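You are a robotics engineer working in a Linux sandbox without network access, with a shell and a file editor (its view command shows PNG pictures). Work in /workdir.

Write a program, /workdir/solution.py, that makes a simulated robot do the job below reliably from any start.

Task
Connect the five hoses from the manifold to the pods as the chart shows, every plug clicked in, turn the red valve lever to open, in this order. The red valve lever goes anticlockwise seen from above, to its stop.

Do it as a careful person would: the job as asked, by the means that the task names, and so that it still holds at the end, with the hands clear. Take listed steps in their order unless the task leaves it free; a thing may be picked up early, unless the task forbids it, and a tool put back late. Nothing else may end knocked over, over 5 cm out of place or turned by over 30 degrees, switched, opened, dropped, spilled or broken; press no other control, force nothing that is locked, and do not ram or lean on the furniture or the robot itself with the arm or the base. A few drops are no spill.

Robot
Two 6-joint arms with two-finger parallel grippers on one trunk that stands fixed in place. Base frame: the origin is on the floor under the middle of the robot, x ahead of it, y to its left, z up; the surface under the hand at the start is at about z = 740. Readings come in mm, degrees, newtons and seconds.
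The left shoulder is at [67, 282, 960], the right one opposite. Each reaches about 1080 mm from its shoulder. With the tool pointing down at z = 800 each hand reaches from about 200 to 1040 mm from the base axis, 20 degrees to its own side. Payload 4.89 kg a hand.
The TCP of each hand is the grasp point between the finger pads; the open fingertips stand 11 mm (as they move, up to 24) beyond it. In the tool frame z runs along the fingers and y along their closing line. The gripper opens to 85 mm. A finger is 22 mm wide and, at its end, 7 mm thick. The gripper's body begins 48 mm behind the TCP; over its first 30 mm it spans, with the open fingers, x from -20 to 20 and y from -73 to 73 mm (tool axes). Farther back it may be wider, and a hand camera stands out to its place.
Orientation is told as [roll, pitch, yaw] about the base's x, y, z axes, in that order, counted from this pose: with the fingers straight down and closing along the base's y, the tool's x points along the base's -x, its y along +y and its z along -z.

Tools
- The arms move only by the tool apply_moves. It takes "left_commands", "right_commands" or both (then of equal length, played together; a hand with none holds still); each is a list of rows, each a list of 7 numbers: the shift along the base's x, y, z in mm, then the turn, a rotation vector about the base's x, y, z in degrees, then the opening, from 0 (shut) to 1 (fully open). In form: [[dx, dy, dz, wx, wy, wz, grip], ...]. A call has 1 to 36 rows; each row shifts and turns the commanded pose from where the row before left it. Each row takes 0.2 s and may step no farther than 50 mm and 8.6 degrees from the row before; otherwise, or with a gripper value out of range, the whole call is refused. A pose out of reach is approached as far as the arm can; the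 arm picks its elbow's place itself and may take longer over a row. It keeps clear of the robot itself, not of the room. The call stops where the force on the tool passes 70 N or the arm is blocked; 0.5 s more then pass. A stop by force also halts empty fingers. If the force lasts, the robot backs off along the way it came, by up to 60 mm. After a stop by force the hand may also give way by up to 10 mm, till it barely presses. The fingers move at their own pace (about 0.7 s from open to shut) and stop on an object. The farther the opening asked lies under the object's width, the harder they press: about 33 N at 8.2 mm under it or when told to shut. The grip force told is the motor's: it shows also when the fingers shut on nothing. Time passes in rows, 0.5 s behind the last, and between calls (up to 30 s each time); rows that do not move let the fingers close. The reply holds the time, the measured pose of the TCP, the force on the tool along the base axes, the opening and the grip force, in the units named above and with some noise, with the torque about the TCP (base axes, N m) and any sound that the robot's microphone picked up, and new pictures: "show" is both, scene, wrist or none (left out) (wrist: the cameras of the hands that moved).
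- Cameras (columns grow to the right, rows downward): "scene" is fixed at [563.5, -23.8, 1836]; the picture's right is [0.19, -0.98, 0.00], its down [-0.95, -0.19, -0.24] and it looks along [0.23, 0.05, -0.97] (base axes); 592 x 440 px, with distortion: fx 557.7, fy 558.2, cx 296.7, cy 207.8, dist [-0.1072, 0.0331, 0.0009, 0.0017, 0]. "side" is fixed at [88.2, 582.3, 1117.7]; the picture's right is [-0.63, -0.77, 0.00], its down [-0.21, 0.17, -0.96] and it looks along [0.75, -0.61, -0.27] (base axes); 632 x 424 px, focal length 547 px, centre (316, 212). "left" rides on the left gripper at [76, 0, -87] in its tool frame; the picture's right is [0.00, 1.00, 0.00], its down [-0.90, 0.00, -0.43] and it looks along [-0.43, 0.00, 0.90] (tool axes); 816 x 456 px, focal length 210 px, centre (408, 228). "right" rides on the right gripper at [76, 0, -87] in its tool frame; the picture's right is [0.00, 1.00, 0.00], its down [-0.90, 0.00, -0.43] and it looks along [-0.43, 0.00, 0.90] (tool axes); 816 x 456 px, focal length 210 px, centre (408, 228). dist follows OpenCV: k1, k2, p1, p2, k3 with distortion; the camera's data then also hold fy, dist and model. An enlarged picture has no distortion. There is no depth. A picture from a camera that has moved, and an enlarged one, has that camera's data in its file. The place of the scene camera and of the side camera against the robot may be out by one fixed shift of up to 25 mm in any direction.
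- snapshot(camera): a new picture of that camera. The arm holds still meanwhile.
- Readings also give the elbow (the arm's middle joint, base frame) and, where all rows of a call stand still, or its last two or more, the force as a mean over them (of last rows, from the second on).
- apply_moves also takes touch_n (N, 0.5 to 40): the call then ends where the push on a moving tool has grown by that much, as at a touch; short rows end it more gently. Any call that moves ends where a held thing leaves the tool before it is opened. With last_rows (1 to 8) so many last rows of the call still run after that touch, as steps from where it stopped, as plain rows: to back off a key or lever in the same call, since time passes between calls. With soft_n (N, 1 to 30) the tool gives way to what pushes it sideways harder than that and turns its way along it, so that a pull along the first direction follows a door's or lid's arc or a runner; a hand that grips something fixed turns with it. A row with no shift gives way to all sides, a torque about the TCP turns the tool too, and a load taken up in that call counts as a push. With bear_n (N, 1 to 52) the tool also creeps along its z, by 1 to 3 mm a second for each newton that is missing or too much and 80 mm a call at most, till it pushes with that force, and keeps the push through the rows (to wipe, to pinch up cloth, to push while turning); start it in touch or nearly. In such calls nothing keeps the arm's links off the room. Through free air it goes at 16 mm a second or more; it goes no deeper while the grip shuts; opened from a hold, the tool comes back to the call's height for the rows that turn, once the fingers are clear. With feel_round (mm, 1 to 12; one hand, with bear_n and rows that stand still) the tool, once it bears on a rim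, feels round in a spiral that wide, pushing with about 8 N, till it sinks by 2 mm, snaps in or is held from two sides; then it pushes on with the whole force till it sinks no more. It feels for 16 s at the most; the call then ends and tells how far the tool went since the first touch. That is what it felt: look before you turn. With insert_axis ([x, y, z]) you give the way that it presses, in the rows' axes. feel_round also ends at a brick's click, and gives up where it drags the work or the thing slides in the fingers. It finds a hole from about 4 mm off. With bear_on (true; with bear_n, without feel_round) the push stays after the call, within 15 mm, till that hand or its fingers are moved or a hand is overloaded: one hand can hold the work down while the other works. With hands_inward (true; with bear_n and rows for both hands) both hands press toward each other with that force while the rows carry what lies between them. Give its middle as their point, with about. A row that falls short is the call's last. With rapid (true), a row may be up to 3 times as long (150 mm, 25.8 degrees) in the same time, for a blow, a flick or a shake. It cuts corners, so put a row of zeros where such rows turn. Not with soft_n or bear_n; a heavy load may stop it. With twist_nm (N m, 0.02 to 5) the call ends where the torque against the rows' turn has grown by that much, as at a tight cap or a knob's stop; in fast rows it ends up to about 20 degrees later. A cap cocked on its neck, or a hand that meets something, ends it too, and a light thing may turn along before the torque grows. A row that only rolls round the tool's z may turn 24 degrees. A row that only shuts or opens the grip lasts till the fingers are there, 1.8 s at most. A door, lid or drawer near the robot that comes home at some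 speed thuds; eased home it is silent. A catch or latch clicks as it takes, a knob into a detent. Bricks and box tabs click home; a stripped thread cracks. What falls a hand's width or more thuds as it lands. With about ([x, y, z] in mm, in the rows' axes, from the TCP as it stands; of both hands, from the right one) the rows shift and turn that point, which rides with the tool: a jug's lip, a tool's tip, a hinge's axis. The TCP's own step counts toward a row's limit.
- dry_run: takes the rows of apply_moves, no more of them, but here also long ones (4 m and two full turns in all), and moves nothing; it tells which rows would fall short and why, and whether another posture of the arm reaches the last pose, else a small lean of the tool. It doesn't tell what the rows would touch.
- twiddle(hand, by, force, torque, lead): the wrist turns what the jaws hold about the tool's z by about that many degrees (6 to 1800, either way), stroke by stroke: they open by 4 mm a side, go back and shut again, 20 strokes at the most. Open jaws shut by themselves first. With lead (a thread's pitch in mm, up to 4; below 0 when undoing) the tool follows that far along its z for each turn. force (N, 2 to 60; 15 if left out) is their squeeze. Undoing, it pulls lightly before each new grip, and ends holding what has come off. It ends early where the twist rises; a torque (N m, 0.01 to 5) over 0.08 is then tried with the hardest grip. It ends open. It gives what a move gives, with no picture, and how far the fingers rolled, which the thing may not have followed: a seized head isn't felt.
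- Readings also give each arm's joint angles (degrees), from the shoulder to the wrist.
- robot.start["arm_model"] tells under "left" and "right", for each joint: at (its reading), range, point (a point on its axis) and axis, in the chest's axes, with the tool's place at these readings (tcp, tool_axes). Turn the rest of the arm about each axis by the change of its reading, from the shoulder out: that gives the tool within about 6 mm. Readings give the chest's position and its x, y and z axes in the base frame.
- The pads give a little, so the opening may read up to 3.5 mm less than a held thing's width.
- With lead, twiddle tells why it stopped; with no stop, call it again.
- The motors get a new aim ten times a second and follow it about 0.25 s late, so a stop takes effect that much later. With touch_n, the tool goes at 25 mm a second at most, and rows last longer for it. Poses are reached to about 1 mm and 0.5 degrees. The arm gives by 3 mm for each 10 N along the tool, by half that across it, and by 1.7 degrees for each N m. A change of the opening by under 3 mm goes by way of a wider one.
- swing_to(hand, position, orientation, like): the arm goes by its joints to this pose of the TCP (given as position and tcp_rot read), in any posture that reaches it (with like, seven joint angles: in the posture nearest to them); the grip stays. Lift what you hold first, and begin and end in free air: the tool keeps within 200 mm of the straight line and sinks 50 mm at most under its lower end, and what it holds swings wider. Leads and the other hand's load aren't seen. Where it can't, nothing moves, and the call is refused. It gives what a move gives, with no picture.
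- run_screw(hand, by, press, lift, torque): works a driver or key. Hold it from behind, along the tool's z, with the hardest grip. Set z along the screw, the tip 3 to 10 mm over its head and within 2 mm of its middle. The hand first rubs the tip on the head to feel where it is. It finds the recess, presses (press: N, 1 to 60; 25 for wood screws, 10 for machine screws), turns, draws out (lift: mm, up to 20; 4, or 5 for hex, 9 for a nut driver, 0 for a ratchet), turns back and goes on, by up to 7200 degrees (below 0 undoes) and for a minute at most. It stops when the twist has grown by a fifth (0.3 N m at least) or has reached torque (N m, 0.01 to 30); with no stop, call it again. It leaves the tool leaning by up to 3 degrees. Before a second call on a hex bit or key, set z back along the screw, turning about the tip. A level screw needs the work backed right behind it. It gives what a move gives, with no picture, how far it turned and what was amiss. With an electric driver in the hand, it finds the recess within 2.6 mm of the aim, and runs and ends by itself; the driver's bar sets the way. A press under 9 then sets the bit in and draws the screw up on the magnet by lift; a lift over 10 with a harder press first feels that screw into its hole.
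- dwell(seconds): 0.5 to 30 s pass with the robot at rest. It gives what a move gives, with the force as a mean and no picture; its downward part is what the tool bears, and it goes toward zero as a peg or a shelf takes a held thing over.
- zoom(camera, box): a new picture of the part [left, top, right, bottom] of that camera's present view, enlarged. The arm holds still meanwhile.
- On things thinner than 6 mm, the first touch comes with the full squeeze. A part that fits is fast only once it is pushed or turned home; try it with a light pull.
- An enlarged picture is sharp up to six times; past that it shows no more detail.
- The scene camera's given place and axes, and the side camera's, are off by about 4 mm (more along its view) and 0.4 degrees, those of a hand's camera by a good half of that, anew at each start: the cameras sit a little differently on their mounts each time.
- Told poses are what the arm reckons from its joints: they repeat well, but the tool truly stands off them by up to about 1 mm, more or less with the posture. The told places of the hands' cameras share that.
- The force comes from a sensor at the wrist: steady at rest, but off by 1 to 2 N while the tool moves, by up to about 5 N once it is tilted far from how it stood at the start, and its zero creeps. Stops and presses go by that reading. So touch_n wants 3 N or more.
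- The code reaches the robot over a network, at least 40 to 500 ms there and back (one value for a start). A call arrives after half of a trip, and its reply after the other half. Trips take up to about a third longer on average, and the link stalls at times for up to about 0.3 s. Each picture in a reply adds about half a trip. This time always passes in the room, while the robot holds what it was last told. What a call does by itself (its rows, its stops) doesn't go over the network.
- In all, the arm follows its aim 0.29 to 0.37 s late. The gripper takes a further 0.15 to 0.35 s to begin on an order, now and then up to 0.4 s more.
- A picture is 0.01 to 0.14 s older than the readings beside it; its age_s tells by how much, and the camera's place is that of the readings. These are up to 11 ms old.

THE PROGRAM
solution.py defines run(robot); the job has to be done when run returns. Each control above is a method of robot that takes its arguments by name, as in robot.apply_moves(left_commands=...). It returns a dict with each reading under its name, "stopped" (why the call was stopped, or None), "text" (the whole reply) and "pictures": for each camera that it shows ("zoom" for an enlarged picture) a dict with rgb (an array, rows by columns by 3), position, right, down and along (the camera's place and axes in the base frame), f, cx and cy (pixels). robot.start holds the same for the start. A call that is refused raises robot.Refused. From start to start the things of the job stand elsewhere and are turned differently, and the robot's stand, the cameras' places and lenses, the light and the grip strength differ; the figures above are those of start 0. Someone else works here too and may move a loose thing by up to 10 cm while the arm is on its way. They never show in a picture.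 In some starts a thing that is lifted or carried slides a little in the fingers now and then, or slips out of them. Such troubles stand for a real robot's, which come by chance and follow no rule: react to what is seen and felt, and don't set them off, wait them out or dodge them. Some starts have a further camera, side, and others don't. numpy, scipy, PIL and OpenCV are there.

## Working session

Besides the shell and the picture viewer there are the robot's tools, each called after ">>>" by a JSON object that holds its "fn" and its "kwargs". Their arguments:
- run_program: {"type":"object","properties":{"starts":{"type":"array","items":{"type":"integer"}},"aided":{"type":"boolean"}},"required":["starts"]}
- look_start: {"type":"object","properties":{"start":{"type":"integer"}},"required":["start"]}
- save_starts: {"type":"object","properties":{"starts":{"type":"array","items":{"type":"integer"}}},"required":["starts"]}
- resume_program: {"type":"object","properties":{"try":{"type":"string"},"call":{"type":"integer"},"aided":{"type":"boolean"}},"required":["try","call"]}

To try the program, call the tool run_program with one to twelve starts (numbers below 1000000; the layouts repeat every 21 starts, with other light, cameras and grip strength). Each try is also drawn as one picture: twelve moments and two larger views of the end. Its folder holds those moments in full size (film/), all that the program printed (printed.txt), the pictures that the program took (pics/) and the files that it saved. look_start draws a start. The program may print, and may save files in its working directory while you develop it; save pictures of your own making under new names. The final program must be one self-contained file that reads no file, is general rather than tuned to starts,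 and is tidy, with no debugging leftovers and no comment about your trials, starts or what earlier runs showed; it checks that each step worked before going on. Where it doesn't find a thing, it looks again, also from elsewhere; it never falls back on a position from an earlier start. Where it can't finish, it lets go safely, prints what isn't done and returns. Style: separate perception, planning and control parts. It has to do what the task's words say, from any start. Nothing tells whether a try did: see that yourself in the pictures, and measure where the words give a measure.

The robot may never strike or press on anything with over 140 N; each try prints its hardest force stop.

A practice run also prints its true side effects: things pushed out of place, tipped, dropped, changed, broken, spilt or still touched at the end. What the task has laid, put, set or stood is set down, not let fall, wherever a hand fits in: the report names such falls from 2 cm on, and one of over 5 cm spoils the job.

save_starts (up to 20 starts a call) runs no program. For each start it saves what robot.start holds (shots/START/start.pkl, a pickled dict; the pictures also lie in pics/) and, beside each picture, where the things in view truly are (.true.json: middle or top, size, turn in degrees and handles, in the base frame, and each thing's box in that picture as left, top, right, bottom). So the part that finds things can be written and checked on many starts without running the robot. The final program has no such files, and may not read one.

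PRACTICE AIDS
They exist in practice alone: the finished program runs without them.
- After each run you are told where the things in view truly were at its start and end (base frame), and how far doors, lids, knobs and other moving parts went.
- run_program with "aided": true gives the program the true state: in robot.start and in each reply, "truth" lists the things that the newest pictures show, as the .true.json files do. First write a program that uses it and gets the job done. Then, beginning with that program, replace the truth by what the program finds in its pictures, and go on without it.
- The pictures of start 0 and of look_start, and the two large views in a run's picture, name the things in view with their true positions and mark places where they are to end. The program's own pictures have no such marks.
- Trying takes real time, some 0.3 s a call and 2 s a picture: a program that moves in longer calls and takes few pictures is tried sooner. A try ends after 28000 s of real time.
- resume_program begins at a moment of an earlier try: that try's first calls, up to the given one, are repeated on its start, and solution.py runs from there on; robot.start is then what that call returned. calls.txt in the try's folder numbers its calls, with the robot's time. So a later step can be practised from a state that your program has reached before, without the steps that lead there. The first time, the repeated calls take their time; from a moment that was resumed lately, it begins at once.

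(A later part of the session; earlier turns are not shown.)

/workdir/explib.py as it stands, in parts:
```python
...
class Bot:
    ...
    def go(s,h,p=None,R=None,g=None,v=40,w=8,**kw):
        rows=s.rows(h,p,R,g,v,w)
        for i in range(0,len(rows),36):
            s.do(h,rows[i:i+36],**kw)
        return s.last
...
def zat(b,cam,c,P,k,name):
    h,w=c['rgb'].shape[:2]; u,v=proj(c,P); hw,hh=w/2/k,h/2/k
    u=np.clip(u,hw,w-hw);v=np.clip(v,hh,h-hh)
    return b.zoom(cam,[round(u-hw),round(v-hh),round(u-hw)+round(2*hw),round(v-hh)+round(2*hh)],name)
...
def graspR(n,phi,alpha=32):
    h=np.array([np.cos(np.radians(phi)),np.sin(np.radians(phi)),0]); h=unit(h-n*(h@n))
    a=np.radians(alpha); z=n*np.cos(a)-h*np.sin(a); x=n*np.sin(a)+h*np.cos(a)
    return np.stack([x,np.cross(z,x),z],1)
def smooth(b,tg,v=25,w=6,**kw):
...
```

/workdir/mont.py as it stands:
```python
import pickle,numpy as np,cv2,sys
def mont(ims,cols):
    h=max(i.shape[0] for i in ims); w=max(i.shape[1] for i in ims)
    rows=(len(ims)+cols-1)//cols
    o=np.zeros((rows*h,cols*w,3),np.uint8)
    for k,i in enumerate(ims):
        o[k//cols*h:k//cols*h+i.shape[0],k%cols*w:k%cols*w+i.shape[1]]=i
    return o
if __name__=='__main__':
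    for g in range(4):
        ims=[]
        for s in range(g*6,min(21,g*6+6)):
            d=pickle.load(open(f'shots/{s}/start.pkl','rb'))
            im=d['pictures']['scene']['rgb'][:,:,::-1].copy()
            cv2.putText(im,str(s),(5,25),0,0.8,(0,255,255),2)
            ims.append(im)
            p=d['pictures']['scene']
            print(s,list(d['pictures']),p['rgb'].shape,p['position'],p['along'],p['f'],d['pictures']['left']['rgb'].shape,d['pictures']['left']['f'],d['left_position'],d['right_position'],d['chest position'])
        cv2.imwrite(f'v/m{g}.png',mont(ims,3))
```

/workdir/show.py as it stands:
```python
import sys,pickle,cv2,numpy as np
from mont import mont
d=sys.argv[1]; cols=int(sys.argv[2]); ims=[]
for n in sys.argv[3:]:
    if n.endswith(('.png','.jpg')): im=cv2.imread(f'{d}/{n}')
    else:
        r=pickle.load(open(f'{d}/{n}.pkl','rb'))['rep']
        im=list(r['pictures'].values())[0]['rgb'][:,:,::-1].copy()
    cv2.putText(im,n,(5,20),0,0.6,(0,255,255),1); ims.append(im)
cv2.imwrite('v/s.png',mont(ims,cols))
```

>>> {"fn": "resume_program", "kwargs": {"try": "004_start0", "call": 25, "aided": true}}

```text
start 0: the program ran to its end; ended at 67 s after 25 calls; force stops 0; side effects: vl yellow hose b is still touched; picture: runs/005_start0/film.png
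truly, at the start (base frame, mm): red hose middle [836.0, -265.0, 744.0]; red hose plug middle [730.0, -248.0, 747.0], turned -85.0 degrees; red hose plug middle [734.0, -292.0, 747.0], turned -85.0 degrees; yellow hose middle [742.0, 315.0, 744.0]; yellow hose plug middle [637.0, 338.0, 747.0], turned -90.0 degrees; yellow hose plug middle [637.0, 294.0, 747.0], turned -90.0 degrees; green hose middle [768.0, -398.0, 744.0]; green hose plug middle [663.0, -378.0, 747.0], turned -89.0 degrees; green hose plug middle [664.0, -422.0, 747.0], turned -89.0 degrees; blue hose middle [788.0, 203.0, 744.0]; blue hose plug middle [690.0, 245.0, 747.0], turned -101.0 degrees; blue hose plug middle [681.0, 202.0, 747.0], turned -101.0 degrees; white hose middle [848.0, 425.0, 744.0]; white hose plug middle [742.0, 407.0, 747.0], turned -69.0 degrees; white hose plug middle [758.0, 366.0, 747.0], turned -69.0 degrees; red valve lever middle [856.0, -170.0, 785.0], turned to 0.0 degrees (shut 0.0, open 90.0)
truly, at the end (base frame, mm): red hose middle [836.0, -265.0, 744.0]; red hose plug middle [730.0, -248.0, 747.0], turned -85.0 degrees; red hose plug middle [734.0, -292.0, 747.0], turned -85.0 degrees; yellow hose middle [784.0, -7.0, 1023.0]; yellow hose plug middle [779.0, -11.0, 883.0], turned 164.0 degrees; yellow hose plug middle [705.0, 7.0, 991.0], turned 153.0 degrees; green hose middle [768.0, -398.0, 744.0]; green hose plug middle [663.0, -378.0, 747.0], turned -89.0 degrees; green hose plug middle [664.0, -422.0, 747.0], turned -89.0 degrees; blue hose middle [788.0, 203.0, 744.0]; blue hose plug middle [690.0, 245.0, 747.0], turned -101.0 degrees; blue hose plug middle [681.0, 202.0, 747.0], turned -101.0 degrees; white hose middle [848.0, 425.0, 744.0];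 white hose plug middle [742.0, 407.0, 747.0], turned -69.0 degrees; white hose plug middle [758.0, 368.0, 747.0], turned -71.0 degrees; red valve lever middle [856.0, -170.0, 785.0], turned to 0.0 degrees (shut 0.0, open 90.0)
truly, parts that move: red valve lever turns from 0 (shut) to 90 (open) degrees: 0 at the start, 0 to 0 on the way, 0 at the end

t43.9 right [701.6, 75.1, 970.0] [2.7, -36.0, 103.5] F [1.1, -0.4, -1.0] [0.14, 0.14, 0.07] w 14.5 33.0 None {}
    [([780.0, 139.0, 947.0], -146.0, 8), ([698.0, 85.0, 943.0], -147.0, 5)] [([[698.0, 87.0, 966.0], [777.0, 138.0, 969.0], [777.0, 138.0, 969.0], [698.0, 87.0, 966.0]], 1114.0)]
t45.9 left [720.8, 129.7, 1120.4] [74.9, 0.0, -145.0] F [-2.2, -0.8, -0.4] [0.09, -0.04, 0.4] w 26.1 0.1 None {}
t49.5 left [665.2, 209.3, 1147.0] [-0.2  0.5  0.5] [-14.2, 11.9, 0.0, 117.1, 182.2, 25.4, -124.1] None
    [([756.0, 128.0, 836.0], -144.0, 14), ([698.0, 85.0, 943.0], -147.0, 5)] [([[698.0, 86.0, 965.0], [802.0, 164.0, 998.0], [802.0, 164.0, 998.0], [698.0, 86.0, 965.0]], 1033.0)]
    [([759.0, 130.0, 836.0], -143.0, 12), ([698.0, 85.0, 943.0], -147.0, 5)] [([[698.0, 86.0, 965.0], [801.0, 165.0, 999.0], [801.0, 165.0, 999.0], [698.0, 86.0, 965.0]], 1034.0)]
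    [([759.0, 130.0, 835.0], -143.0, 13), ([698.0, 85.0, 943.0], -147.0, 5)] [([[698.0, 86.0, 965.0], [801.0, 165.0, 999.0], [801.0, 165.0, 999.0], [698.0, 86.0, 965.0]], 1034.0)]
    [([758.0, 129.0, 836.0], -143.0, 13), ([698.0, 85.0, 943.0], -147.0, 5)] [([[698.0, 86.0, 965.0], [801.0, 165.0, 999.0], [801.0, 165.0, 999.0], [698.0, 86.0, 965.0]], 1034.0)]
t58.3 right [700.0, 0.5, 1018.9] [ 0.   0.5 -1.1] [19.0, 25.8, 0.0, 89.3, 144.2, 76.7, -22.7] None
t58.3 left [600.2, 199.6, 1020.0] [ 0.2 -0.4  0. ] [-0.6, 2.5, 0.0, 118.2, 144.5, 67.7, -41.1] None
    [([780.0, -8.0, 883.0], 165.0, 13), ([705.0, 7.0, 991.0], 153.0, 8)] [([[835.0, -15.0, 1047.0], [835.0, -15.0, 1047.0], [707.0, 9.0, 1014.0], [707.0, 9.0, 1014.0]], 1081.0)]
    [([779.0, -12.0, 883.0], 164.0, 13), ([705.0, 7.0, 991.0], 153.0, 8)] [([[835.0, -17.0, 1046.0], [834.0, -16.0, 1053.0], [707.0, 9.0, 1014.0], [707.0, 9.0, 1014.0]], 1081.0)]
    [([779.0, -12.0, 884.0], 164.0, 13), ([705.0, 7.0, 991.0], 153.0, 8)] [([[835.0, -18.0, 1047.0], [835.0, -18.0, 1047.0], [708.0, 9.0, 1014.0], [708.0, 9.0, 1014.0]], 1081.0)]
    [([779.0, -11.0, 883.0], 164.0, 13), ([705.0, 7.0, 991.0], 153.0, 8)] [([[835.0, -17.0, 1047.0], [835.0, -17.0, 1047.0], [708.0, 9.0, 1014.0], [708.0, 9.0, 1014.0]], 1081.0)]
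    [([779.0, -11.0, 883.0], 164.0, 13), ([705.0, 7.0, 991.0], 153.0, 8)] [([[835.0, -17.0, 1047.0], [835.0, -17.0, 1047.0], [708.0, 9.0, 1014.0], [708.0, 9.0, 1014.0]], 1081.0)]
    [([779.0, -11.0, 883.0], 164.0, 13), ([705.0, 7.0, 991.0], 153.0, 8)] [([[835.0, -17.0, 1047.0], [835.0, -17.0, 1047.0], [708.0, 9.0, 1014.0], [708.0, 9.0, 1014.0]], 1081.0)]
```

```bash
cd /workdir; python3 show.py runs/005_start0 2 a1 a4 c2 c4; head -5 runs/005_start0/printed.txt | cut -c1-200; tail -8 runs/005_start0/calls.txt
```

```text
t38.8 right [711.8, 32.3, 970.0] [2.0, -36.1, 103.9] F [1.6, -0.7, -0.2] [0.11, 0.17, 0.1] w 42.0 0.0 None {}
t41.5 right [701.5, 75.2, 969.9] [ 0.6 -0.2  0. ] [17.7, 42.3, 0.0, 63.8, 105.8, 53.9, -86.7] None
t43.9 right [701.6, 75.1, 970.0] [2.7, -36.0, 103.5] F [1.1, -0.4, -1.0] [0.14, 0.14, 0.07] w 14.5 33.0 None {}
    [([780.0, 139.0, 947.0], -146.0, 8), ([698.0, 85.0, 943.0], -147.0, 5)] [([[698.0, 87.0, 966.0], [777.0, 138.0, 969.0], [777.0, 138.0, 969.0], [698.0, 87.0, 966.0]], 1114.0)]
t45.9 left [720.8, 129.7, 1120.4] [74.9, 0.0, -145.0] F [-2.2, -0.8, -0.4] [0.09, -0.04, 0.4] w 26.1 0.1 None {}
43 58.5 s snapshot
44 58.8 s snapshot
45 59.2 s snapshot
46 65.0 s dwell
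47 65.4 s snapshot
48 65.8 s snapshot
49 66.1 s snapshot
50 66.5 s snapshot
```

View /workdir/v/s.png

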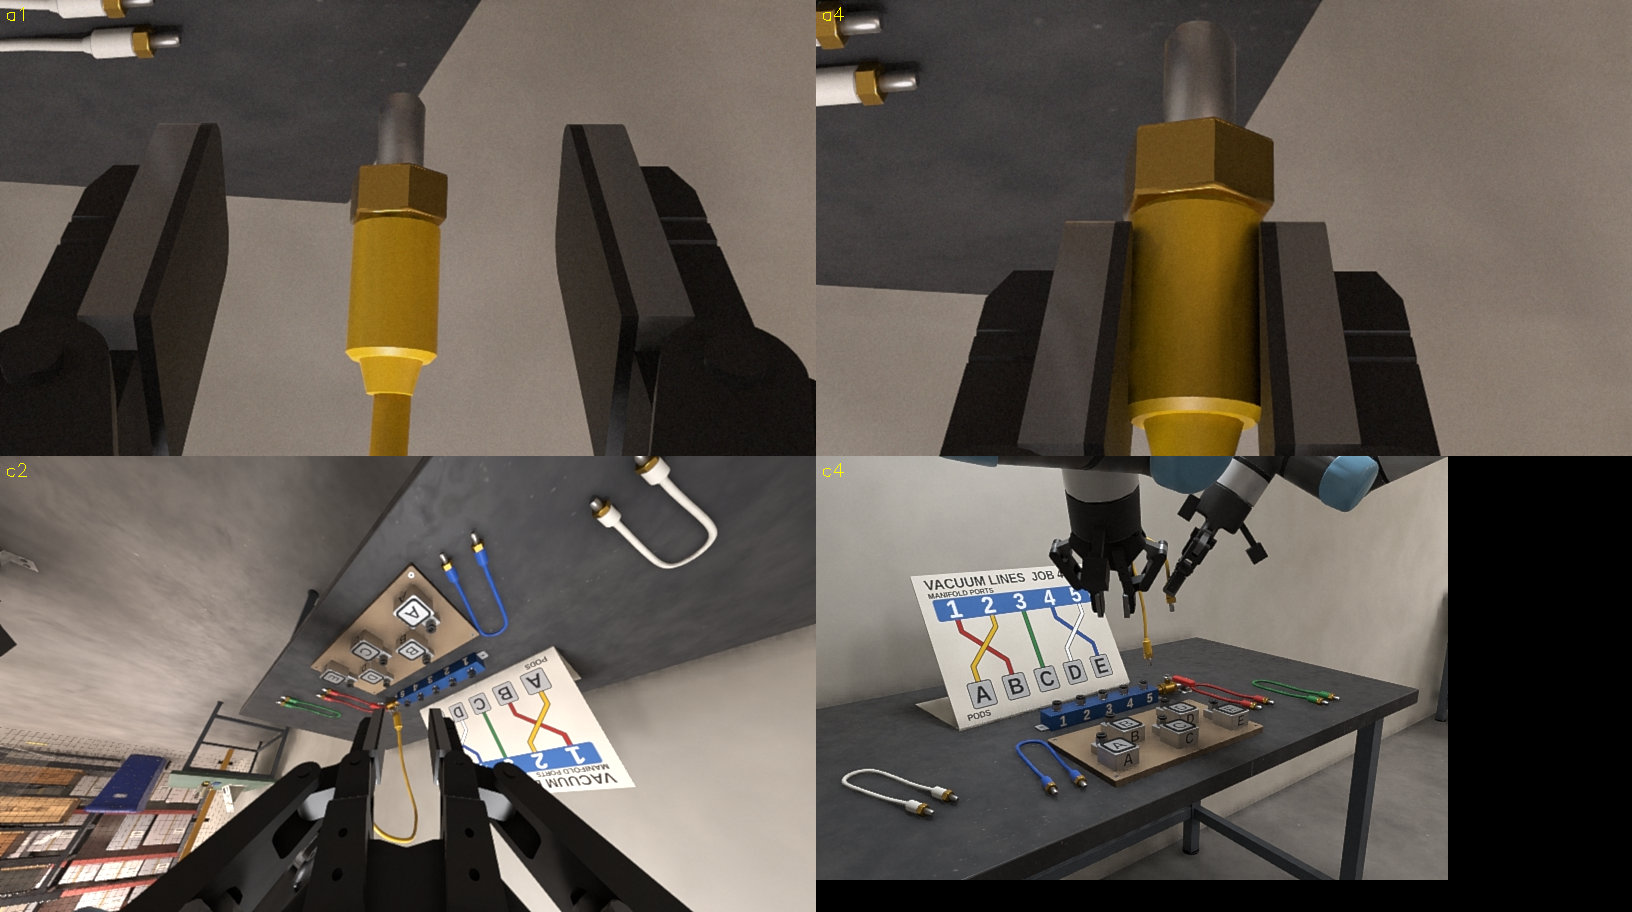

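```bash
cd /workdir; mkdir -p src; cat > src/p1_geometry.py <<'E'
import itertools
from dataclasses import dataclass, field

import cv2
import numpy as np
from scipy import ndimage
from scipy.optimize import least_squares, linear_sum_assignment
from scipy.spatial import cKDTree
from scipy.spatial.transform import Rotation

# ======================================================================================
# Geometry (mm and degrees, base frame unless said otherwise)
# ======================================================================================

X, Y, Z = np.eye(3)
HANDS = ("left", "right")
SIDE = {"left": 1, "right": -1}
OTHER = {"left": "right", "right": "left"}
TOOL_DOWN = np.diag([-1.0, 1.0, -1.0])
TABLE_Z = 740.0


class Trouble(Exception):
    """A step did not work."""


def unit(v):
    v = np.asarray(v, float)
    return v / np.maximum(np.linalg.norm(v, axis=-1, keepdims=True), 1e-9)


def length(v):
    return np.linalg.norm(v, axis=-1)


def flat(v):
    return np.asarray(v, float) * [1, 1, 0]


def turn(axis, angle):
    return Rotation.from_rotvec(unit(axis) * angle, degrees=True).as_matrix()


def turn_vector(matrix):
    return Rotation.from_matrix(matrix).as_rotvec(degrees=True)


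def heading(azimuth):
    a = np.radians(azimuth)
    return np.stack([np.cos(a), np.sin(a), np.zeros_like(a)], -1)


def azimuth_of(v):
    return float(np.degrees(np.arctan2(v[1], v[0])))


def wrap(angle):
    return (angle + 180) % 360 - 180


def angle_between(a, b):
    return float(np.degrees(np.arccos(np.clip(unit(a) @ unit(b), -1, 1))))


def aligning(a, b):
    """The least rotation that takes direction a to direction b."""
    axis = np.cross(a, b)
    if length(axis) < 1e-6:
        axis = np.cross(a, X if abs(a[0]) < 0.9 else Y)
    return turn(axis, angle_between(a, b))


class Pose:
    """A place p and axes R (columns)."""

    def __init__(self, p=(0, 0, 0), R=None):
        self.p = np.array(p, float)
        self.R = np.eye(3) if R is None else np.array(R, float)

    def __matmul__(self, other):
        return Pose(self(other.p), self.R @ other.R)

    def __call__(self, points):
        return np.asarray(points, float) @ self.R.T + self.p

    def inverse(self):
        return Pose(-self.R.T @ self.p, self.R.T)

    def shifted(self, shift):
        return Pose(self.p + shift, self.R)

    def nudged(self, step):
        """Moved by a shift and a rotation vector in its own axes."""
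        return self @ Pose(step[:3], Rotation.from_rotvec(step[3:], degrees=True).as_matrix())

E
cat > src/p2_vision.py <<'E'

# ======================================================================================
# Perception: pictures, colours and outline fitting
# ======================================================================================

COLOURS = ("red", "yellow", "green", "blue", "white")
# name: middle hue, half width of the hue, least saturation
HUES = {"red": (1, 14, 0.45), "yellow": (44, 14, 0.55), "green": (130, 35, 0.33),
        "blue": (218, 24, 0.42), "brass": (40, 17, 0.52)}


def ramp(value, low, high):
    return np.clip((value - low) / (high - low), 0, 1)


def colour_map(rgb, name):
    """How well each pixel fits the named colour, from 0 to 1."""
    hue, sat, val = cv2.split(cv2.cvtColor(np.asarray(rgb, np.float32), cv2.COLOR_RGB2HSV))
    if name == "white":
        return ramp(sat, 0.32, 0.22) * ramp(val, 105, 135)
    middle, half, least = HUES[name]
    return (ramp(np.abs(wrap(hue - middle)), half + 4, half - 2)
            * ramp(sat, least - 0.06, least + 0.06) * ramp(val, 25, 45))


class View:
    """An undistorted picture and the pose of its camera (right, down, along)."""

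    def __init__(self, picture, correction=None):
        self.rgb = np.asarray(picture["rgb"], np.float32)
        u, _, vt = np.linalg.svd(np.stack([picture[k] for k in ("right", "down", "along")], 1))
        self.told = Pose(picture["position"], u @ vt)
        self.pose = self.told @ (correction or Pose())
        self.f = float(picture["f"])
        self.centre = np.array([picture["cx"], picture["cy"]], float) - 0.5
        self.size = np.array(self.rgb.shape[1::-1])
        self.smooth = cv2.GaussianBlur(self.rgb, (0, 0), 0.8)
        self._maps = {}

    def project(self, points):
        local = (np.asarray(points, float) - self.pose.p) @ self.pose.R
        return self.centre + self.f * local[..., :2] / np.maximum(local[..., 2:], 1.0)

    def ray(self, pixel):
        return unit(self.pose.R @ np.append((np.asarray(pixel) - self.centre) / self.f, 1.0))

    def scale(self, point):
        """Pixels to the millimetre at that point."""
        return self.f / max((point - self.pose.p) @ self.pose.R[:, 2], 1.0)

    def shows(self, points, margin=0):
        pixels = self.project(points)
        return np.all((pixels >= margin) & (pixels <= self.size - 1 - margin), -1)

    def colour(self, name):
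        if name not in self._maps:
            self._maps[name] = colour_map(self.smooth, name)
        return self._maps[name]


def sample(image, pixels, border=cv2.BORDER_CONSTANT):
    """The image's values at any array of pixel places."""
    places = np.asarray(pixels, np.float32).reshape(-1, 2)
    count, width = len(places), 256
    places = np.pad(places, ((0, -count % width), (0, 0))).reshape(-1, width, 2)
    values = cv2.remap(image, places, None, cv2.INTER_LINEAR, borderMode=border)
    return values.reshape(-1, *image.shape[2:])[:count].reshape(np.shape(pixels)[:-1] + image.shape[2:])


def rim(radius, height, azimuths):
    """Points and tangents on a circle round the z axis."""
    return radius * heading(azimuths) + height * Z, heading(azimuths + 90)


def segment(a, b, count):
    """Points and tangents on a straight edge."""
    share = (np.arange(count)[:, None] + 0.5) / count
    return a + (b - a) * share, np.tile(unit(b - a), (count, 1))


def flanks(eye, low, high, count):
    """Both sides of the outline of a cone round z, between two (radius, height) pairs."""
    half = np.degrees(np.arccos(min(low[0] / max(length(eye[:2]), 1e-6), 1)))
    outs = [heading(azimuth_of(eye) + sign * half) for sign in (-1, 1)]
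    return [segment(low[0] * out + low[1] * Z, high[0] * out + high[1] * Z, count) for out in outs]


def edge_profiles(view, pose, outline, reach):
    """Where the picture has edges across each point of a model's outline.

    Returns the edges' offsets and strengths, and how the points follow a nudge of the pose (all in mm).
    """
    points, tangents = (np.concatenate(part) for part in zip(*outline(pose.inverse()(view.pose.p))))
    pixels = view.project(pose(points))
    along = unit(view.project(pose(points + 0.2 * tangents)) - pixels)
    across = along[:, ::-1] * [1, -1]
    scale = view.scale(pose.p)
    span = int(reach * scale) + 4
    steps = np.arange(-span, span + 1.0)
    spread = np.linspace(-1, 1, 5) * max(1.0, 0.4 * scale)
    strip = (pixels[:, None, None] + across[:, None, None] * steps[:, None, None]
             + along[:, None, None] * spread[:, None])
    profile = sample(view.smooth, strip, cv2.BORDER_REPLICATE).mean(2)
    slope = length(profile[:, 2:] - profile[:, :-2]) / 2
    before, here, after = slope[:, :-2], slope[:, 1:-1], slope[:, 2:]
    peak = (here > before) & (here >= after)
    offsets = (steps[2:-2] + peak * 0.5 * (after - before) / np.maximum(2 * here - before - after, 1e-6)) / scale
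    strengths = peak * here ** 2 / (here ** 2 + 5.0 ** 2) * view.shows(pose(points), 3)[:, None]
    follows = np.stack([np.sum((view.project(pose.nudged(0.05 * e)(points)) - pixels) * across, 1)
                        for e in np.eye(6)], 1) / (0.05 * scale)
    return offsets, strengths, follows


def fit_outline(views, pose, outline, doubt, widths=(1.2, 0.7, 0.4, 0.2, 0.12)):
    """Moves a model until its outline lies on the pictures' edges.

    doubt tells how far each of the pose's six figures may be out. Returns the pose and the share
    of the outline that found an edge.
    """
    start, stiffness = pose, np.diag(1 / np.square(np.asarray(doubt, float)))
    for width in widths:
        found = [(*edge_profiles(view, pose, outline, 3 * width), max(width, 0.7 / view.scale(pose.p)))
                 for view in views]
        gone = start.inverse() @ pose
        gone, step = np.append(gone.p, turn_vector(gone.R)), np.zeros(6)
        for _ in range(8):
            matrix, vector, support = stiffness.copy(), -stiffness @ gone, []
            for offsets, strengths, follows, sigma in found:
                weights = strengths * np.exp(-0.5 * ((offsets - (follows @ step)[:, None]) / sigma) ** 2)
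                total = weights.sum(1) + 1e-9
                trust = total / (total + 0.25) / (3 * sigma) ** 2
                matrix += follows.T @ (follows * trust[:, None])
                vector += follows.T @ (trust * (weights * offsets).sum(1) / total)
                support.append(weights.max(1))
            step = np.linalg.solve(matrix, vector)
        pose = pose.nudged(step)
    return pose, float(np.concatenate(support).mean())

E
cat > dev.py <<'E'
import glob,pickle,sys
for f in sorted(glob.glob('/workdir/src/p*.py')): exec(compile(open(f).read(),f,'exec'))
from mont import mont
np.set_printoptions(precision=2,suppress=True,linewidth=160)
def LP(path):
    d=pickle.load(open(path,'rb')); return list(d['rep']['pictures'].values())[0],d
def LV(path): return View(LP(path)[0])
def tool(rep,h): return Pose(rep[h+'_position'],Rotation.from_euler('xyz',rep[h+'_tcp_rot'],degrees=True).as_matrix()@TOOL_DOWN)
def overlay(view,pose,outline,k=2,pad=25):
    pts=np.concatenate([a for a,b in outline(pose.inverse()(view.pose.p))]); px=view.project(pose(pts))
    lo=np.clip(px.min(0)-pad,0,view.size-20).astype(int);hi=np.clip(px.max(0)+pad,lo+10,view.size).astype(int)
    if k>20: k=k/max(hi-lo)
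    im=cv2.resize(view.rgb[lo[1]:hi[1],lo[0]:hi[0],::-1].astype(np.uint8),None,fx=k,fy=k,interpolation=cv2.INTER_CUBIC)
    for q in (px-lo+.5)*k-.5: cv2.circle(im,(int(q[0]*16),int(q[1]*16)),20,(255,0,255),-1,cv2.LINE_AA,4)
    return im
E
cat > t1.py <<'E'
from dev import *
D=dict(rp=4,tip=3,ch=2.5,h0=14,h1=22,af=15,rs=7,s1=41,s2=42,r2=6.2,r3=4.6,r4=3.5,s3=47)
def mk(D):
  def outline(eye):
    az=azimuth_of(eye); front=az+np.linspace(-70,70,9)
    o=flanks(eye,(D['rp'],D['ch']+.5),(D['rp'],D['h0']-5),5)+flanks(eye,(D['rs'],D['h1']+1),(D['rs'],D['s1']-1),8)
    o+=[rim(D['tip'],0,front),rim(D['rs'],D['s1'],front),rim(D['rs'],D['h1'],front)]
    o+=flanks(eye,(D['r3'],D['s2']),(D['r4'],D['s3']),4)
    c=heading(np.arange(7)*60.)*D['af']/np.sqrt(3)
    vis=[(eye-c[i])@(c[i]+c[i+1])>0 for i in range(6)]
    for i in range(6):
        if vis[i]: o.append(segment(c[i]+D['h0']*Z,c[i+1]+D['h0']*Z,5))
        if vis[i] or vis[i-1]: o.append(segment(c[i]+(D['h0']+1)*Z,c[i]+(D['h1']-1)*Z,5))
    return o
  return outline
ims=[]
for n in('a1','a3','a4'):
    v=LV(f'runs/005_start0/{n}.pkl'); up=-unit([-.05,.06,-1]); best=None
    for roll in range(0,60,10):
        P=Pose(np.array([698,83,943.])-22*up,aligning(Z,up)@turn(Z,roll))
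        r=fit_outline([v],P,mk(D),[4,4,4,8,8,15],(2,1.2,.7,.4,.2,.12))
        if best is None or r[1]>best[1]:best=r
    print(best[0]([0,0,22]),best[0].R[:,2],best[1],v.scale(best[0].p)); ims.append(overlay(v,best[0],mk(D),850))
cv2.imwrite('v/s.png',mont(ims,3))
E
python3 t1.py
```

```text
[699.05  85.74 941.57] [ 0.08 -0.03  1.  ] 0.4705338940533985 5.67018457782062
[698.76  85.22 942.07] [ 0.08 -0.04  1.  ] 0.4226674588645157 8.601898777146086
[699.97  86.51 940.4 ] [0.05 0.04 1.  ] 0.42262286788300446 8.60093260929943
```

View /workdir/v/s.png

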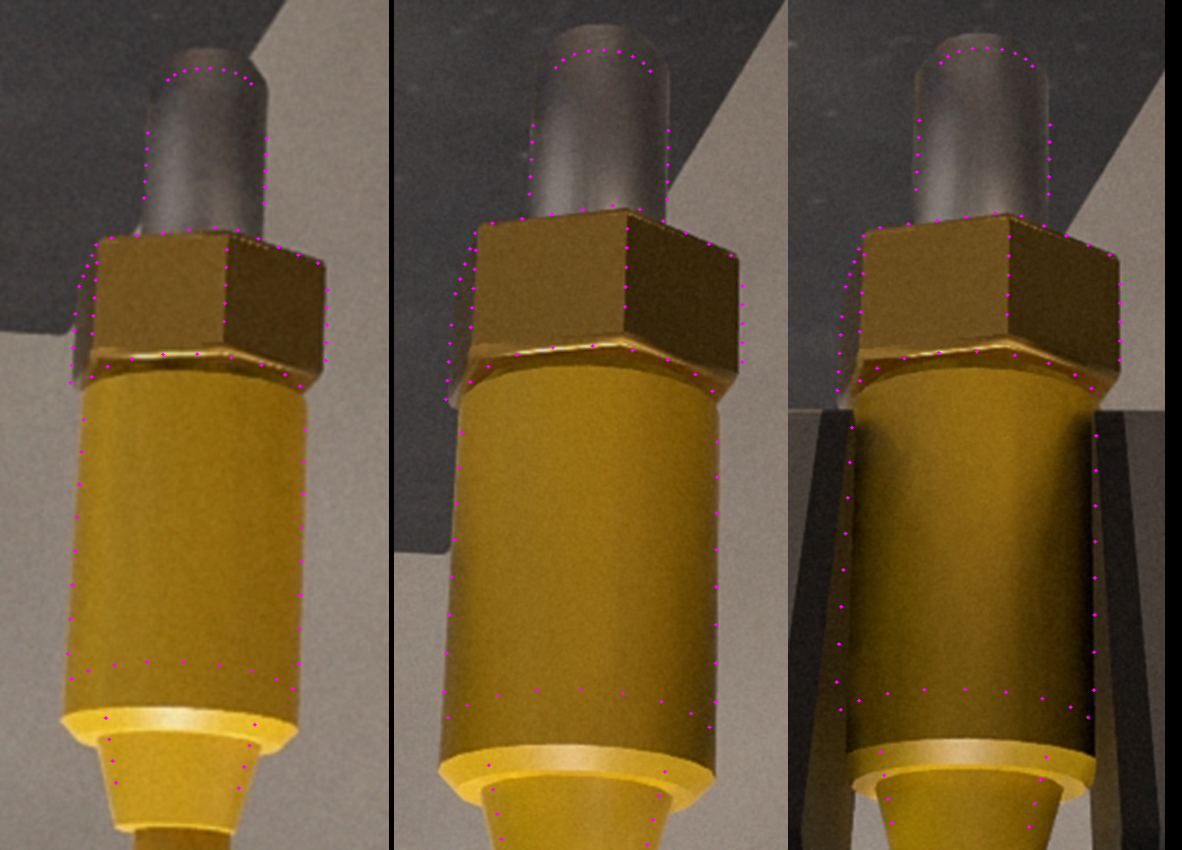

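```bash
cd /workdir; cat >> explib.py <<'E'
def camof(b,h):
    p,R=b.pose(h); c=dict(b.r.start['pictures'].get(h,{})) if 'pictures' in b.r.start else {}
    return dict(rgb=np.zeros((456,816,3)),f=209.6,cx=408,cy=228,position=p+R@[76,0,-87],right=R@[0,1,0],down=R@[-.903,0,-.43],along=R@[-.43,0,.903])
E
cat explib.py > solution.py; cat >> solution.py <<'E'
def run(robot):
    b=Bot(robot); b.last=robot.dwell(seconds=1); b.grip['left']=1;b.grip['right']=0
    c=np.array([779,-11,883.]); R=graspR(-Z,100); p=c+10*Z-R@G; h=np.array([np.cos(np.radians(100)),np.sin(np.radians(100)),0]); t=np.cross(Z,h)
    for i,d in enumerate([h*110+t*10,h*50+t*28,h*50-t*28,h*30,h*25+Z*25]):
        b.go('left',p+d,R); zat(b,'left',camof(b,'left'),c+2*Z,5,'a%d'%i)
    smooth(b,{'right':([600,-330,1050],graspR(-Z,-135))})
    S=np.array([900,100,792.]); B=np.array([788,62,792.])
    for i,(q,R) in enumerate([([930,100,860],graspR(-Z,180,0)),([900,140,860],graspR(-Z,180,0)),([890,100,850],graspR(-Z,180,32)),([900,100,850],graspR(-Z,90,32)),([930,150,850],graspR(-Z,90,32)),([900,70,900],graspR(-Z,90,32))]):
        if i<2: q[0]-=112;q[1]-=38
        b.go('left',q,R); zat(b,'left',camof(b,'left'),B if i<2 else S,6,'b%d'%i)
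    for i,(q,R) in enumerate([([788,62,850],graspR(-Z,180,32)),([800,62,900],graspR(-Z,180,32))]):
        b.go('left',q,R); zat(b,'left',camof(b,'left'),B,6,'c%d'%i)
    for i,(q,R) in enumerate([([860,0,950],graspR(-Z,180,10)),([810,20,980],graspR(-Z,90,20)),([750,0,960],graspR(-Z,180,40))]):
        b.go('left',q,R); zat(b,'left',camof(b,'left'),[810,0,792],2,'d%d'%i)
E
```

```text
(no output)
```

>>> {"fn": "resume_program", "kwargs": {"try": "005_start0", "call": 46}}

```text
start 0: the program ran to its end; ended at 110 s after 34 calls; force stops 0; side effects: vl yellow hose b is still touched; picture: runs/006_start0/film.png
truly, at the start (base frame, mm): red hose middle [836.0, -265.0, 744.0]; red hose plug middle [730.0, -248.0, 747.0], turned -85.0 degrees; red hose plug middle [734.0, -292.0, 747.0], turned -85.0 degrees; yellow hose middle [742.0, 315.0, 744.0]; yellow hose plug middle [637.0, 338.0, 747.0], turned -90.0 degrees; yellow hose plug middle [637.0, 294.0, 747.0], turned -90.0 degrees; green hose middle [768.0, -398.0, 744.0]; green hose plug middle [663.0, -378.0, 747.0], turned -89.0 degrees; green hose plug middle [664.0, -422.0, 747.0], turned -89.0 degrees; blue hose middle [788.0, 203.0, 744.0]; blue hose plug middle [690.0, 245.0, 747.0], turned -101.0 degrees; blue hose plug middle [681.0, 202.0, 747.0], turned -101.0 degrees; white hose middle [848.0, 425.0, 744.0]; white hose plug middle [742.0, 407.0, 747.0], turned -69.0 degrees; white hose plug middle [758.0, 366.0, 747.0], turned -69.0 degrees; red valve lever middle [856.0, -170.0, 785.0], turned to 0.0 degrees (shut 0.0, open 90.0)
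truly, at the end (base frame, mm): red hose middle [836.0, -265.0, 744.0]; red hose plug middle [730.0, -248.0, 747.0], turned -85.0 degrees; red hose plug middle [734.0, -292.0, 747.0], turned -85.0 degrees; yellow hose middle [684.0, -339.0, 1055.0]; yellow hose plug middle [679.0, -343.0, 915.0], turned 163.0 degrees; yellow hose plug middle [606.0, -324.0, 1022.0], turned 153.0 degrees; green hose middle [768.0, -398.0, 744.0]; green hose plug middle [663.0, -378.0, 747.0], turned -89.0 degrees; green hose plug middle [664.0, -422.0, 747.0], turned -89.0 degrees; blue hose middle [788.0, 203.0, 744.0]; blue hose plug middle [690.0, 245.0, 747.0], turned -101.0 degrees; blue hose plug middle [681.0, 202.0, 747.0], turned -101.0 degrees; white hose middle [848.0, 425.0, 744.0]; white hose plug middle [742.0, 407.0, 747.0], turned -69.0 degrees; white hose plug middle [758.0, 368.0, 747.0], turned -71.0 degrees; red valve lever middle [856.0, -170.0, 785.0], turned to 0.0 degrees (shut 0.0, open 90.0)
truly, parts that move: red valve lever turns from 0 (shut) to 90 (open) degrees: 0 at the start, 0 to 0 on the way, 0 at the end
t69.2 left [748.4, 101.4, 910.6] [-0.1, -31.8, -79.8] F [-0.6, 0.1, 0.1] [0.03, -0.06, 0.08] w 84.7 0.1 None {}
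t70.8 left [742.0, 39.7, 910.5] [-0.2, -31.7, -79.7] F [-0.8, 0.2, 0.3] [0.04, -0.06, 0.09] w 84.7 0.2 None {}
t72.4 left [797.0, 49.3, 910.3] [-0.2, -32.3, -79.8] F [-0.5, -0.5, 0.7] [0.12, -0.06, 0.07] w 84.7 0.1 None {}
t74.0 left [772.2, 24.7, 910.0] [0.3, -32.2, -80.4] F [-1.0, 0.0, -0.2] [0.04, -0.09, 0.11] w 84.7 0.1 None {}
t75.4 left [773.3, 20.0, 935.6] [0.3, -31.7, -80.0] F [-0.9, -0.6, -0.9] [0.04, -0.1, 0.08] w 84.7 0.1 None {}
t81.8 right [600.2, -329.9, 1050.2] [0.2 0.1 0.2] [-17.4, -3.6, 0.0, 117.3, 130.0, 62.0, -58.0] None
t84.9 left [817.6, 61.1, 860.2] [-0.1, -0.4, 0.0] F [0.1, -0.1, 0.6] [0.0, 0.02, 0.01] w 84.7 0.1 None {}
t86.5 left [788.6, 102.3, 859.7] [-0.3, 0.0, -0.1] F [-0.1, 0.0, 0.3] [0.02, -0.02, 0.0] w 84.7 0.1 None {}
t88.7 left [889.7, 100.1, 850.8] [0.4, -31.7, 0.1] F [-0.2, 0.4, -0.4] [-0.02, -0.04, -0.01] w 84.7 0.3 None {}
t92.3 left [900.1, 99.7, 849.4] [0.0, -31.9, -90.0] F [-0.7, -0.6, 0.1] [0.11, -0.07, 0.07] w 84.7 0.1 None {}
t93.9 left [930.1, 149.5, 850.2] [-0.1, -31.9, -89.9] F [-0.8, -0.3, 0.5] [0.09, -0.09, 0.08] w 84.7 0.1 None {}
t95.7 left [899.8, 70.2, 899.2] [0.1, -32.3, -90.4] F [-1.1, -0.6, -0.2] [0.09, -0.12, 0.1] w 84.7 0.0 None {}
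t99.3 left [788.7, 62.1, 850.2] [-0.3, -31.9, 0.4] F [-0.1, 0.9, -0.6] [-0.06, -0.03, -0.05] w 84.7 0.1 None {}
t100.9 left [799.9, 62.0, 899.8] [-0.2, -31.8, 0.3] F [-0.2, 0.3, -0.8] [-0.01, -0.07, -0.01] w 84.7 0.1 None {}
t102.7 left [859.4, -0.3, 949.8] [0.0, -10.3, -0.2] F [0.1, -0.3, 0.0] [0.05, 0.02, 0.01] w 84.7 0.0 None {}
t106.3 left [811.1, 20.2, 980.3] [0.0, -19.7, -90.1] F [-0.4, -0.4, 0.0] [0.08, -0.05, 0.03] w 84.7 0.1 None {}
t109.9 left [749.7, 0.2, 959.5] [-0.2, -40.4, 0.0] F [-0.7, 0.1, -1.0] [0.03, -0.14, 0.03] w 84.7 0.1 None {}
```

```bash
cd /workdir; python3 - <<'E'
from dev import *
ims=[LV(f'runs/006_start0/{n}.pkl').rgb[40:-40,220:-220,::-1].astype(np.uint8) for n in('b0','b2','b3','c0')]
ims2=[LV(f'runs/006_start0/{n}.pkl').rgb[:,32:-32,::-1].astype(np.uint8) for n in('d0','d1')]
cv2.imwrite('v/s.png',np.vstack([np.hstack(ims),np.hstack(ims2)]))
E
```

```text
(no output)
```

View /workdir/v/s.png

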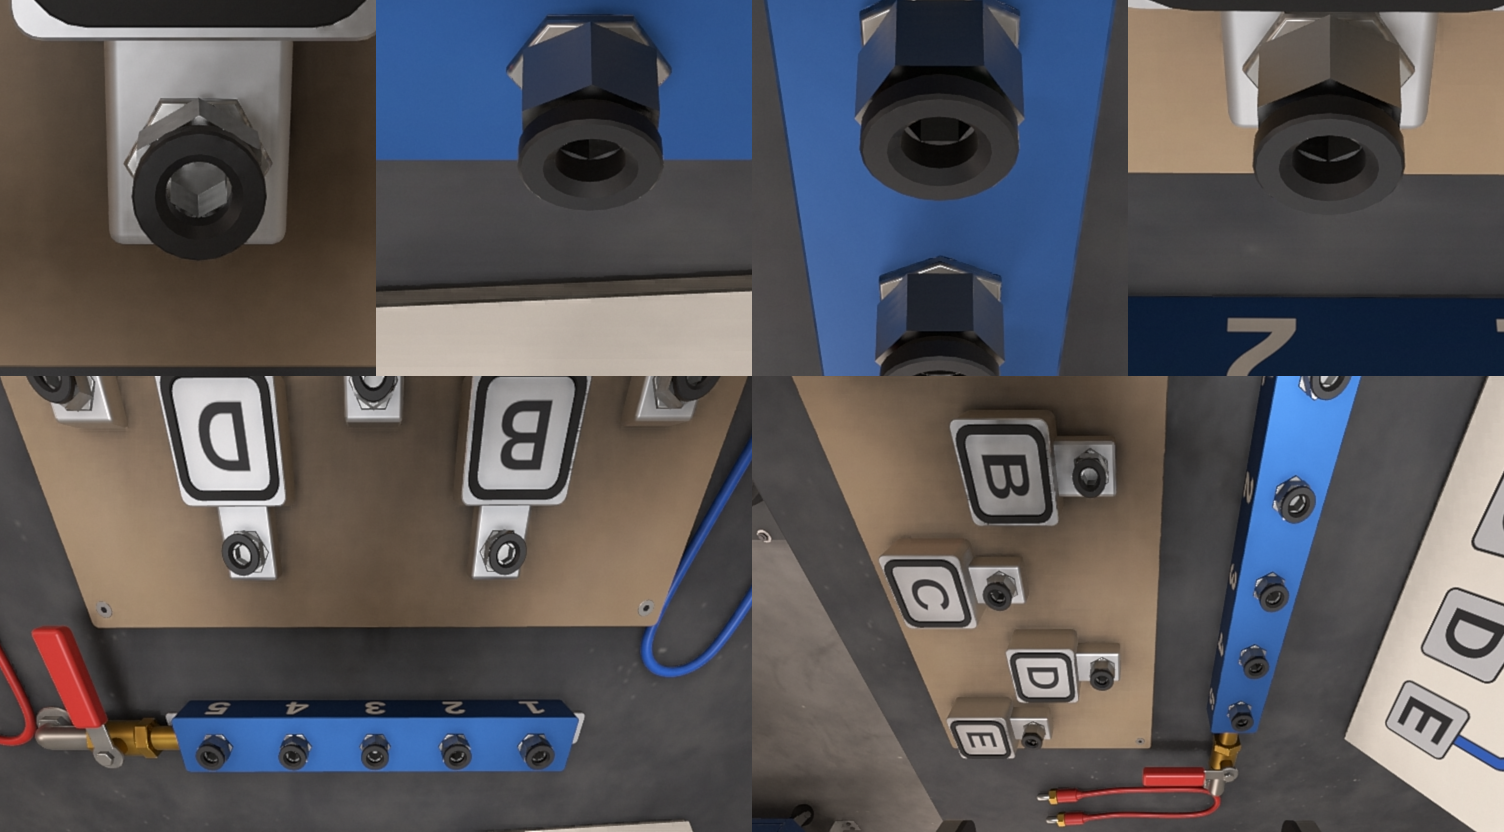

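```bash
cd /workdir; cat > t2.py <<'E'
from dev import *
def mk(D):
  def outline(eye):
    az=azimuth_of(eye); front=az+np.linspace(-65,65,9)
    o=flanks(eye,(D['rp'],3),(D['rp'],D['h0']-5),5)+flanks(eye,(D['rs'],D['h1']+2),(D['rs'],D['s1']-1),8)
    o+=[rim(D['tip'],D['t0'],front),rim(D['rs'],D['s1'],front),rim(D['rs'],D['h1'],front),rim(D['r3'],D['s2'],front),rim(D['r4'],D['s3'],front)]
    o+=flanks(eye,(D['r3'],D['s2']),(D['r4'],D['s3']),4)
    c=heading(np.arange(7)*60.)*D['af']/np.sqrt(3)
    vis=[(eye-c[i])@(c[i]+c[i+1])>0 for i in range(6)]
    for i in range(6):
        if vis[i]: o.append(segment(c[i]+D['h0']*Z,c[i+1]+D['h0']*Z,5))
        if vis[i] or vis[i-1]: o.append(segment(c[i]+(D['h0']+.5)*Z,c[i]+(D['h1']-1.5)*Z,5))
    return o
  return outline
D=dict(rp=3.9,tip=2.8,t0=0,h0=15.3,h1=24,af=15,rs=7,s1=45,s2=46,r3=4.8,r4=3.5,s3=51)
vs=[LV(f'runs/006_start0/a{i}.pkl') for i in range(5)]
up=unit([.22,-.03,1]);best=None
for roll in range(0,60,10):
    P=Pose(np.array([779,-11,883.])-24*up,aligning(Z,up)@turn(Z,roll))
    r=fit_outline(vs,P,mk(D),[4,4,4,8,8,15],(2,1.2,.7,.4,.2,.12))
    if best is None or r[1]>best[1]:best=r
def tune(D,mk,vs,P,doubt,fixed=()):
    for w,st in((.5,.4),(.3,.2),(.2,.1),(.15,.1),(.12,.05),(.12,.05)):
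        for k in D:
            if k in fixed: continue
            res=[]
            for d in (0,-st,st,-2*st,2*st):
                E=dict(D);E[k]+=d; r=fit_outline(vs,P,mk(E),doubt,(w,w)); res.append((r[1],d,r[0]))
            s,d,P=max(res,key=lambda t:t[0]); D[k]=round(D[k]+d,2)
        print(D,s,P.p,P.R[:,2])
    return P
P=tune(D,mk,vs,best[0],[4,4,4,8,8,15]); print(P([0,0,24]))
for v in vs:
    Q,s=fit_outline([v],P,mk(D),[4,4,4,8,8,15],(.4,.2,.12));print((Q([0,0,22])-P([0,0,22])),Q.p-P.p,angle_between(Q.R[:,2],P.R[:,2]),s)
ims=[overlay(v,P,mk(D),500) for v in vs[1:]]
def mk2(D):
  def outline(eye):
    az=azimuth_of(eye)
    return [rim(D['ro'],0,az+np.arange(90,271,10.)),rim(D['rt'],D['ht'],az+np.arange(-70,71,10.)),rim(D['rf'],D['ht'],az+np.arange(0,360,15.)),rim(D['rb'],D['hb'],az+np.arange(90,271,15.))]
  return outline
D2=dict(ro=9,rt=8.6,ht=0.2,rf=6.2,rb=4.3,hb=-2)
vs=[LV(f'runs/006_start0/b{i}.pkl') for i in (3,4,5)]
P,s=fit_outline(vs,Pose([900,100,792]),mk2(D2),[4,4,4,.01,.01,.01],(3,2,1.2,.7,.4))
P=tune(D2,mk2,vs,P,[4,4,4,.01,.01,.01])
ims2=[overlay(v,P,mk2(D2),330) for v in vs]
cv2.imwrite('v/s.png',mont([mont(ims,4),mont(ims2,3)],1)[:830])
E
time python3 t2.py
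```

```text
{'rp': 3.9, 'tip': 3.2, 't0': 0.4, 'h0': 16.1, 'h1': 23.6, 'af': 14.6, 'rs': 7, 's1': 45, 's2': 46, 'r3': 4.8, 'r4': 3.5, 's3': 51} 0.7756336000821867 [773.99 -11.49 863.64] [0.21 0.06 0.98]
{'rp': 3.9, 'tip': 3.2, 't0': 0.4, 'h0': 16.3, 'h1': 23.8, 'af': 14.6, 'rs': 7.2, 's1': 45, 's2': 46, 'r3': 5.2, 'r4': 3.5, 's3': 51} 0.6982859983930617 [773.4   -9.79 863.27] [0.23 0.   0.97]
{'rp': 3.9, 'tip': 3.3, 't0': 0.4, 'h0': 16.3, 'h1': 23.9, 'af': 14.5, 'rs': 7.1, 's1': 45, 's2': 45.8, 'r3': 5.1, 'r4': 3.5, 's3': 51} 0.5819182413166158 [773.38  -9.67 863.4 ] [0.22 0.01 0.97]
{'rp': 3.9, 'tip': 3.5, 't0': 0.4, 'h0': 16.5, 'h1': 23.8, 'af': 14.6, 'rs': 7.1, 's1': 45.1, 's2': 45.8, 'r3': 5.1, 'r4': 3.6, 's3': 51} 0.5103631090151309 [773.37  -9.64 863.51] [0.22 0.01 0.97]
{'rp': 3.95, 'tip': 3.6, 't0': 0.4, 'h0': 16.5, 'h1': 23.85, 'af': 14.6, 'rs': 7.2, 's1': 45.15, 's2': 45.8, 'r3': 5.1, 'r4': 3.6, 's3': 50.95} 0.47495941311897166 [773.35  -9.79 863.49] [0.22 0.01 0.97]
{'rp': 3.95, 'tip': 3.65, 't0': 0.45, 'h0': 16.5, 'h1': 23.85, 'af': 14.65, 'rs': 7.2, 's1': 45.15, 's2': 45.8, 'r3': 5.1, 'r4': 3.6, 's3': 50.95} 0.4743890895242832 [773.34  -9.79 863.48] [0.22 0.01 0.97]
[778.7   -9.5  886.88]
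[ 0.25 -0.12 -0.63] [ 0.25  0.02 -0.63] 0.37002752328874483 0.5960867540018664
[-0.26  0.38 -0.13] [ 0.02 -0.11 -0.18] 1.4911743800772712 0.6759865010859921
[-0.03 -0.19 -0.04] [-0.03 -0.27 -0.03] 0.23211930044150017 0.6935711096240544
[ 0.05 -0.01  0.08] [0.09 0.01 0.07] 0.10849245386354493 0.6848076310166678
[0.16 0.63 0.23] [0.24 0.42 0.22] 0.6000424130171833 0.6490544290218113
{'ro': 8.6, 'rt': 9.0, 'ht': -0.2, 'rf': 5.8, 'rb': 4.7, 'hb': -2} 0.8016906593031707 [900.07 105.16 790.86] [-0. -0.  1.]
{'ro': 8.4, 'rt': 9.0, 'ht': -0.2, 'rf': 5.6, 'rb': 4.5, 'hb': -1.8} 0.7622808601946257 [900.06 105.21 790.93] [-0. -0.  1.]
{'ro': 8.4, 'rt': 9.0, 'ht': -0.1, 'rf': 5.7, 'rb': 4.5, 'hb': -1.7} 0.7022556912564293 [900.06 105.21 790.83] [-0. -0.  1.]
{'ro': 8.4, 'rt': 9.0, 'ht': 0.0, 'rf': 5.7, 'rb': 4.4, 'hb': -1.6} 0.6394546097767114 [900.06 105.21 790.77] [-0. -0.  1.]
{'ro': 8.5, 'rt': 8.95, 'ht': 0.05, 'rf': 5.7, 'rb': 4.45, 'hb': -1.5} 0.5893978140097231 [900.05 105.27 790.73] [-0. -0.  1.]
{'ro': 8.55, 'rt': 8.95, 'ht': 0.1, 'rf': 5.7, 'rb': 4.4, 'hb': -1.45} 0.6046453826161996 [900.04 105.28 790.7 ] [-0. -0.  1.]
real	0m12.638s
user	0m12.593s
sys	0m0.201s
```

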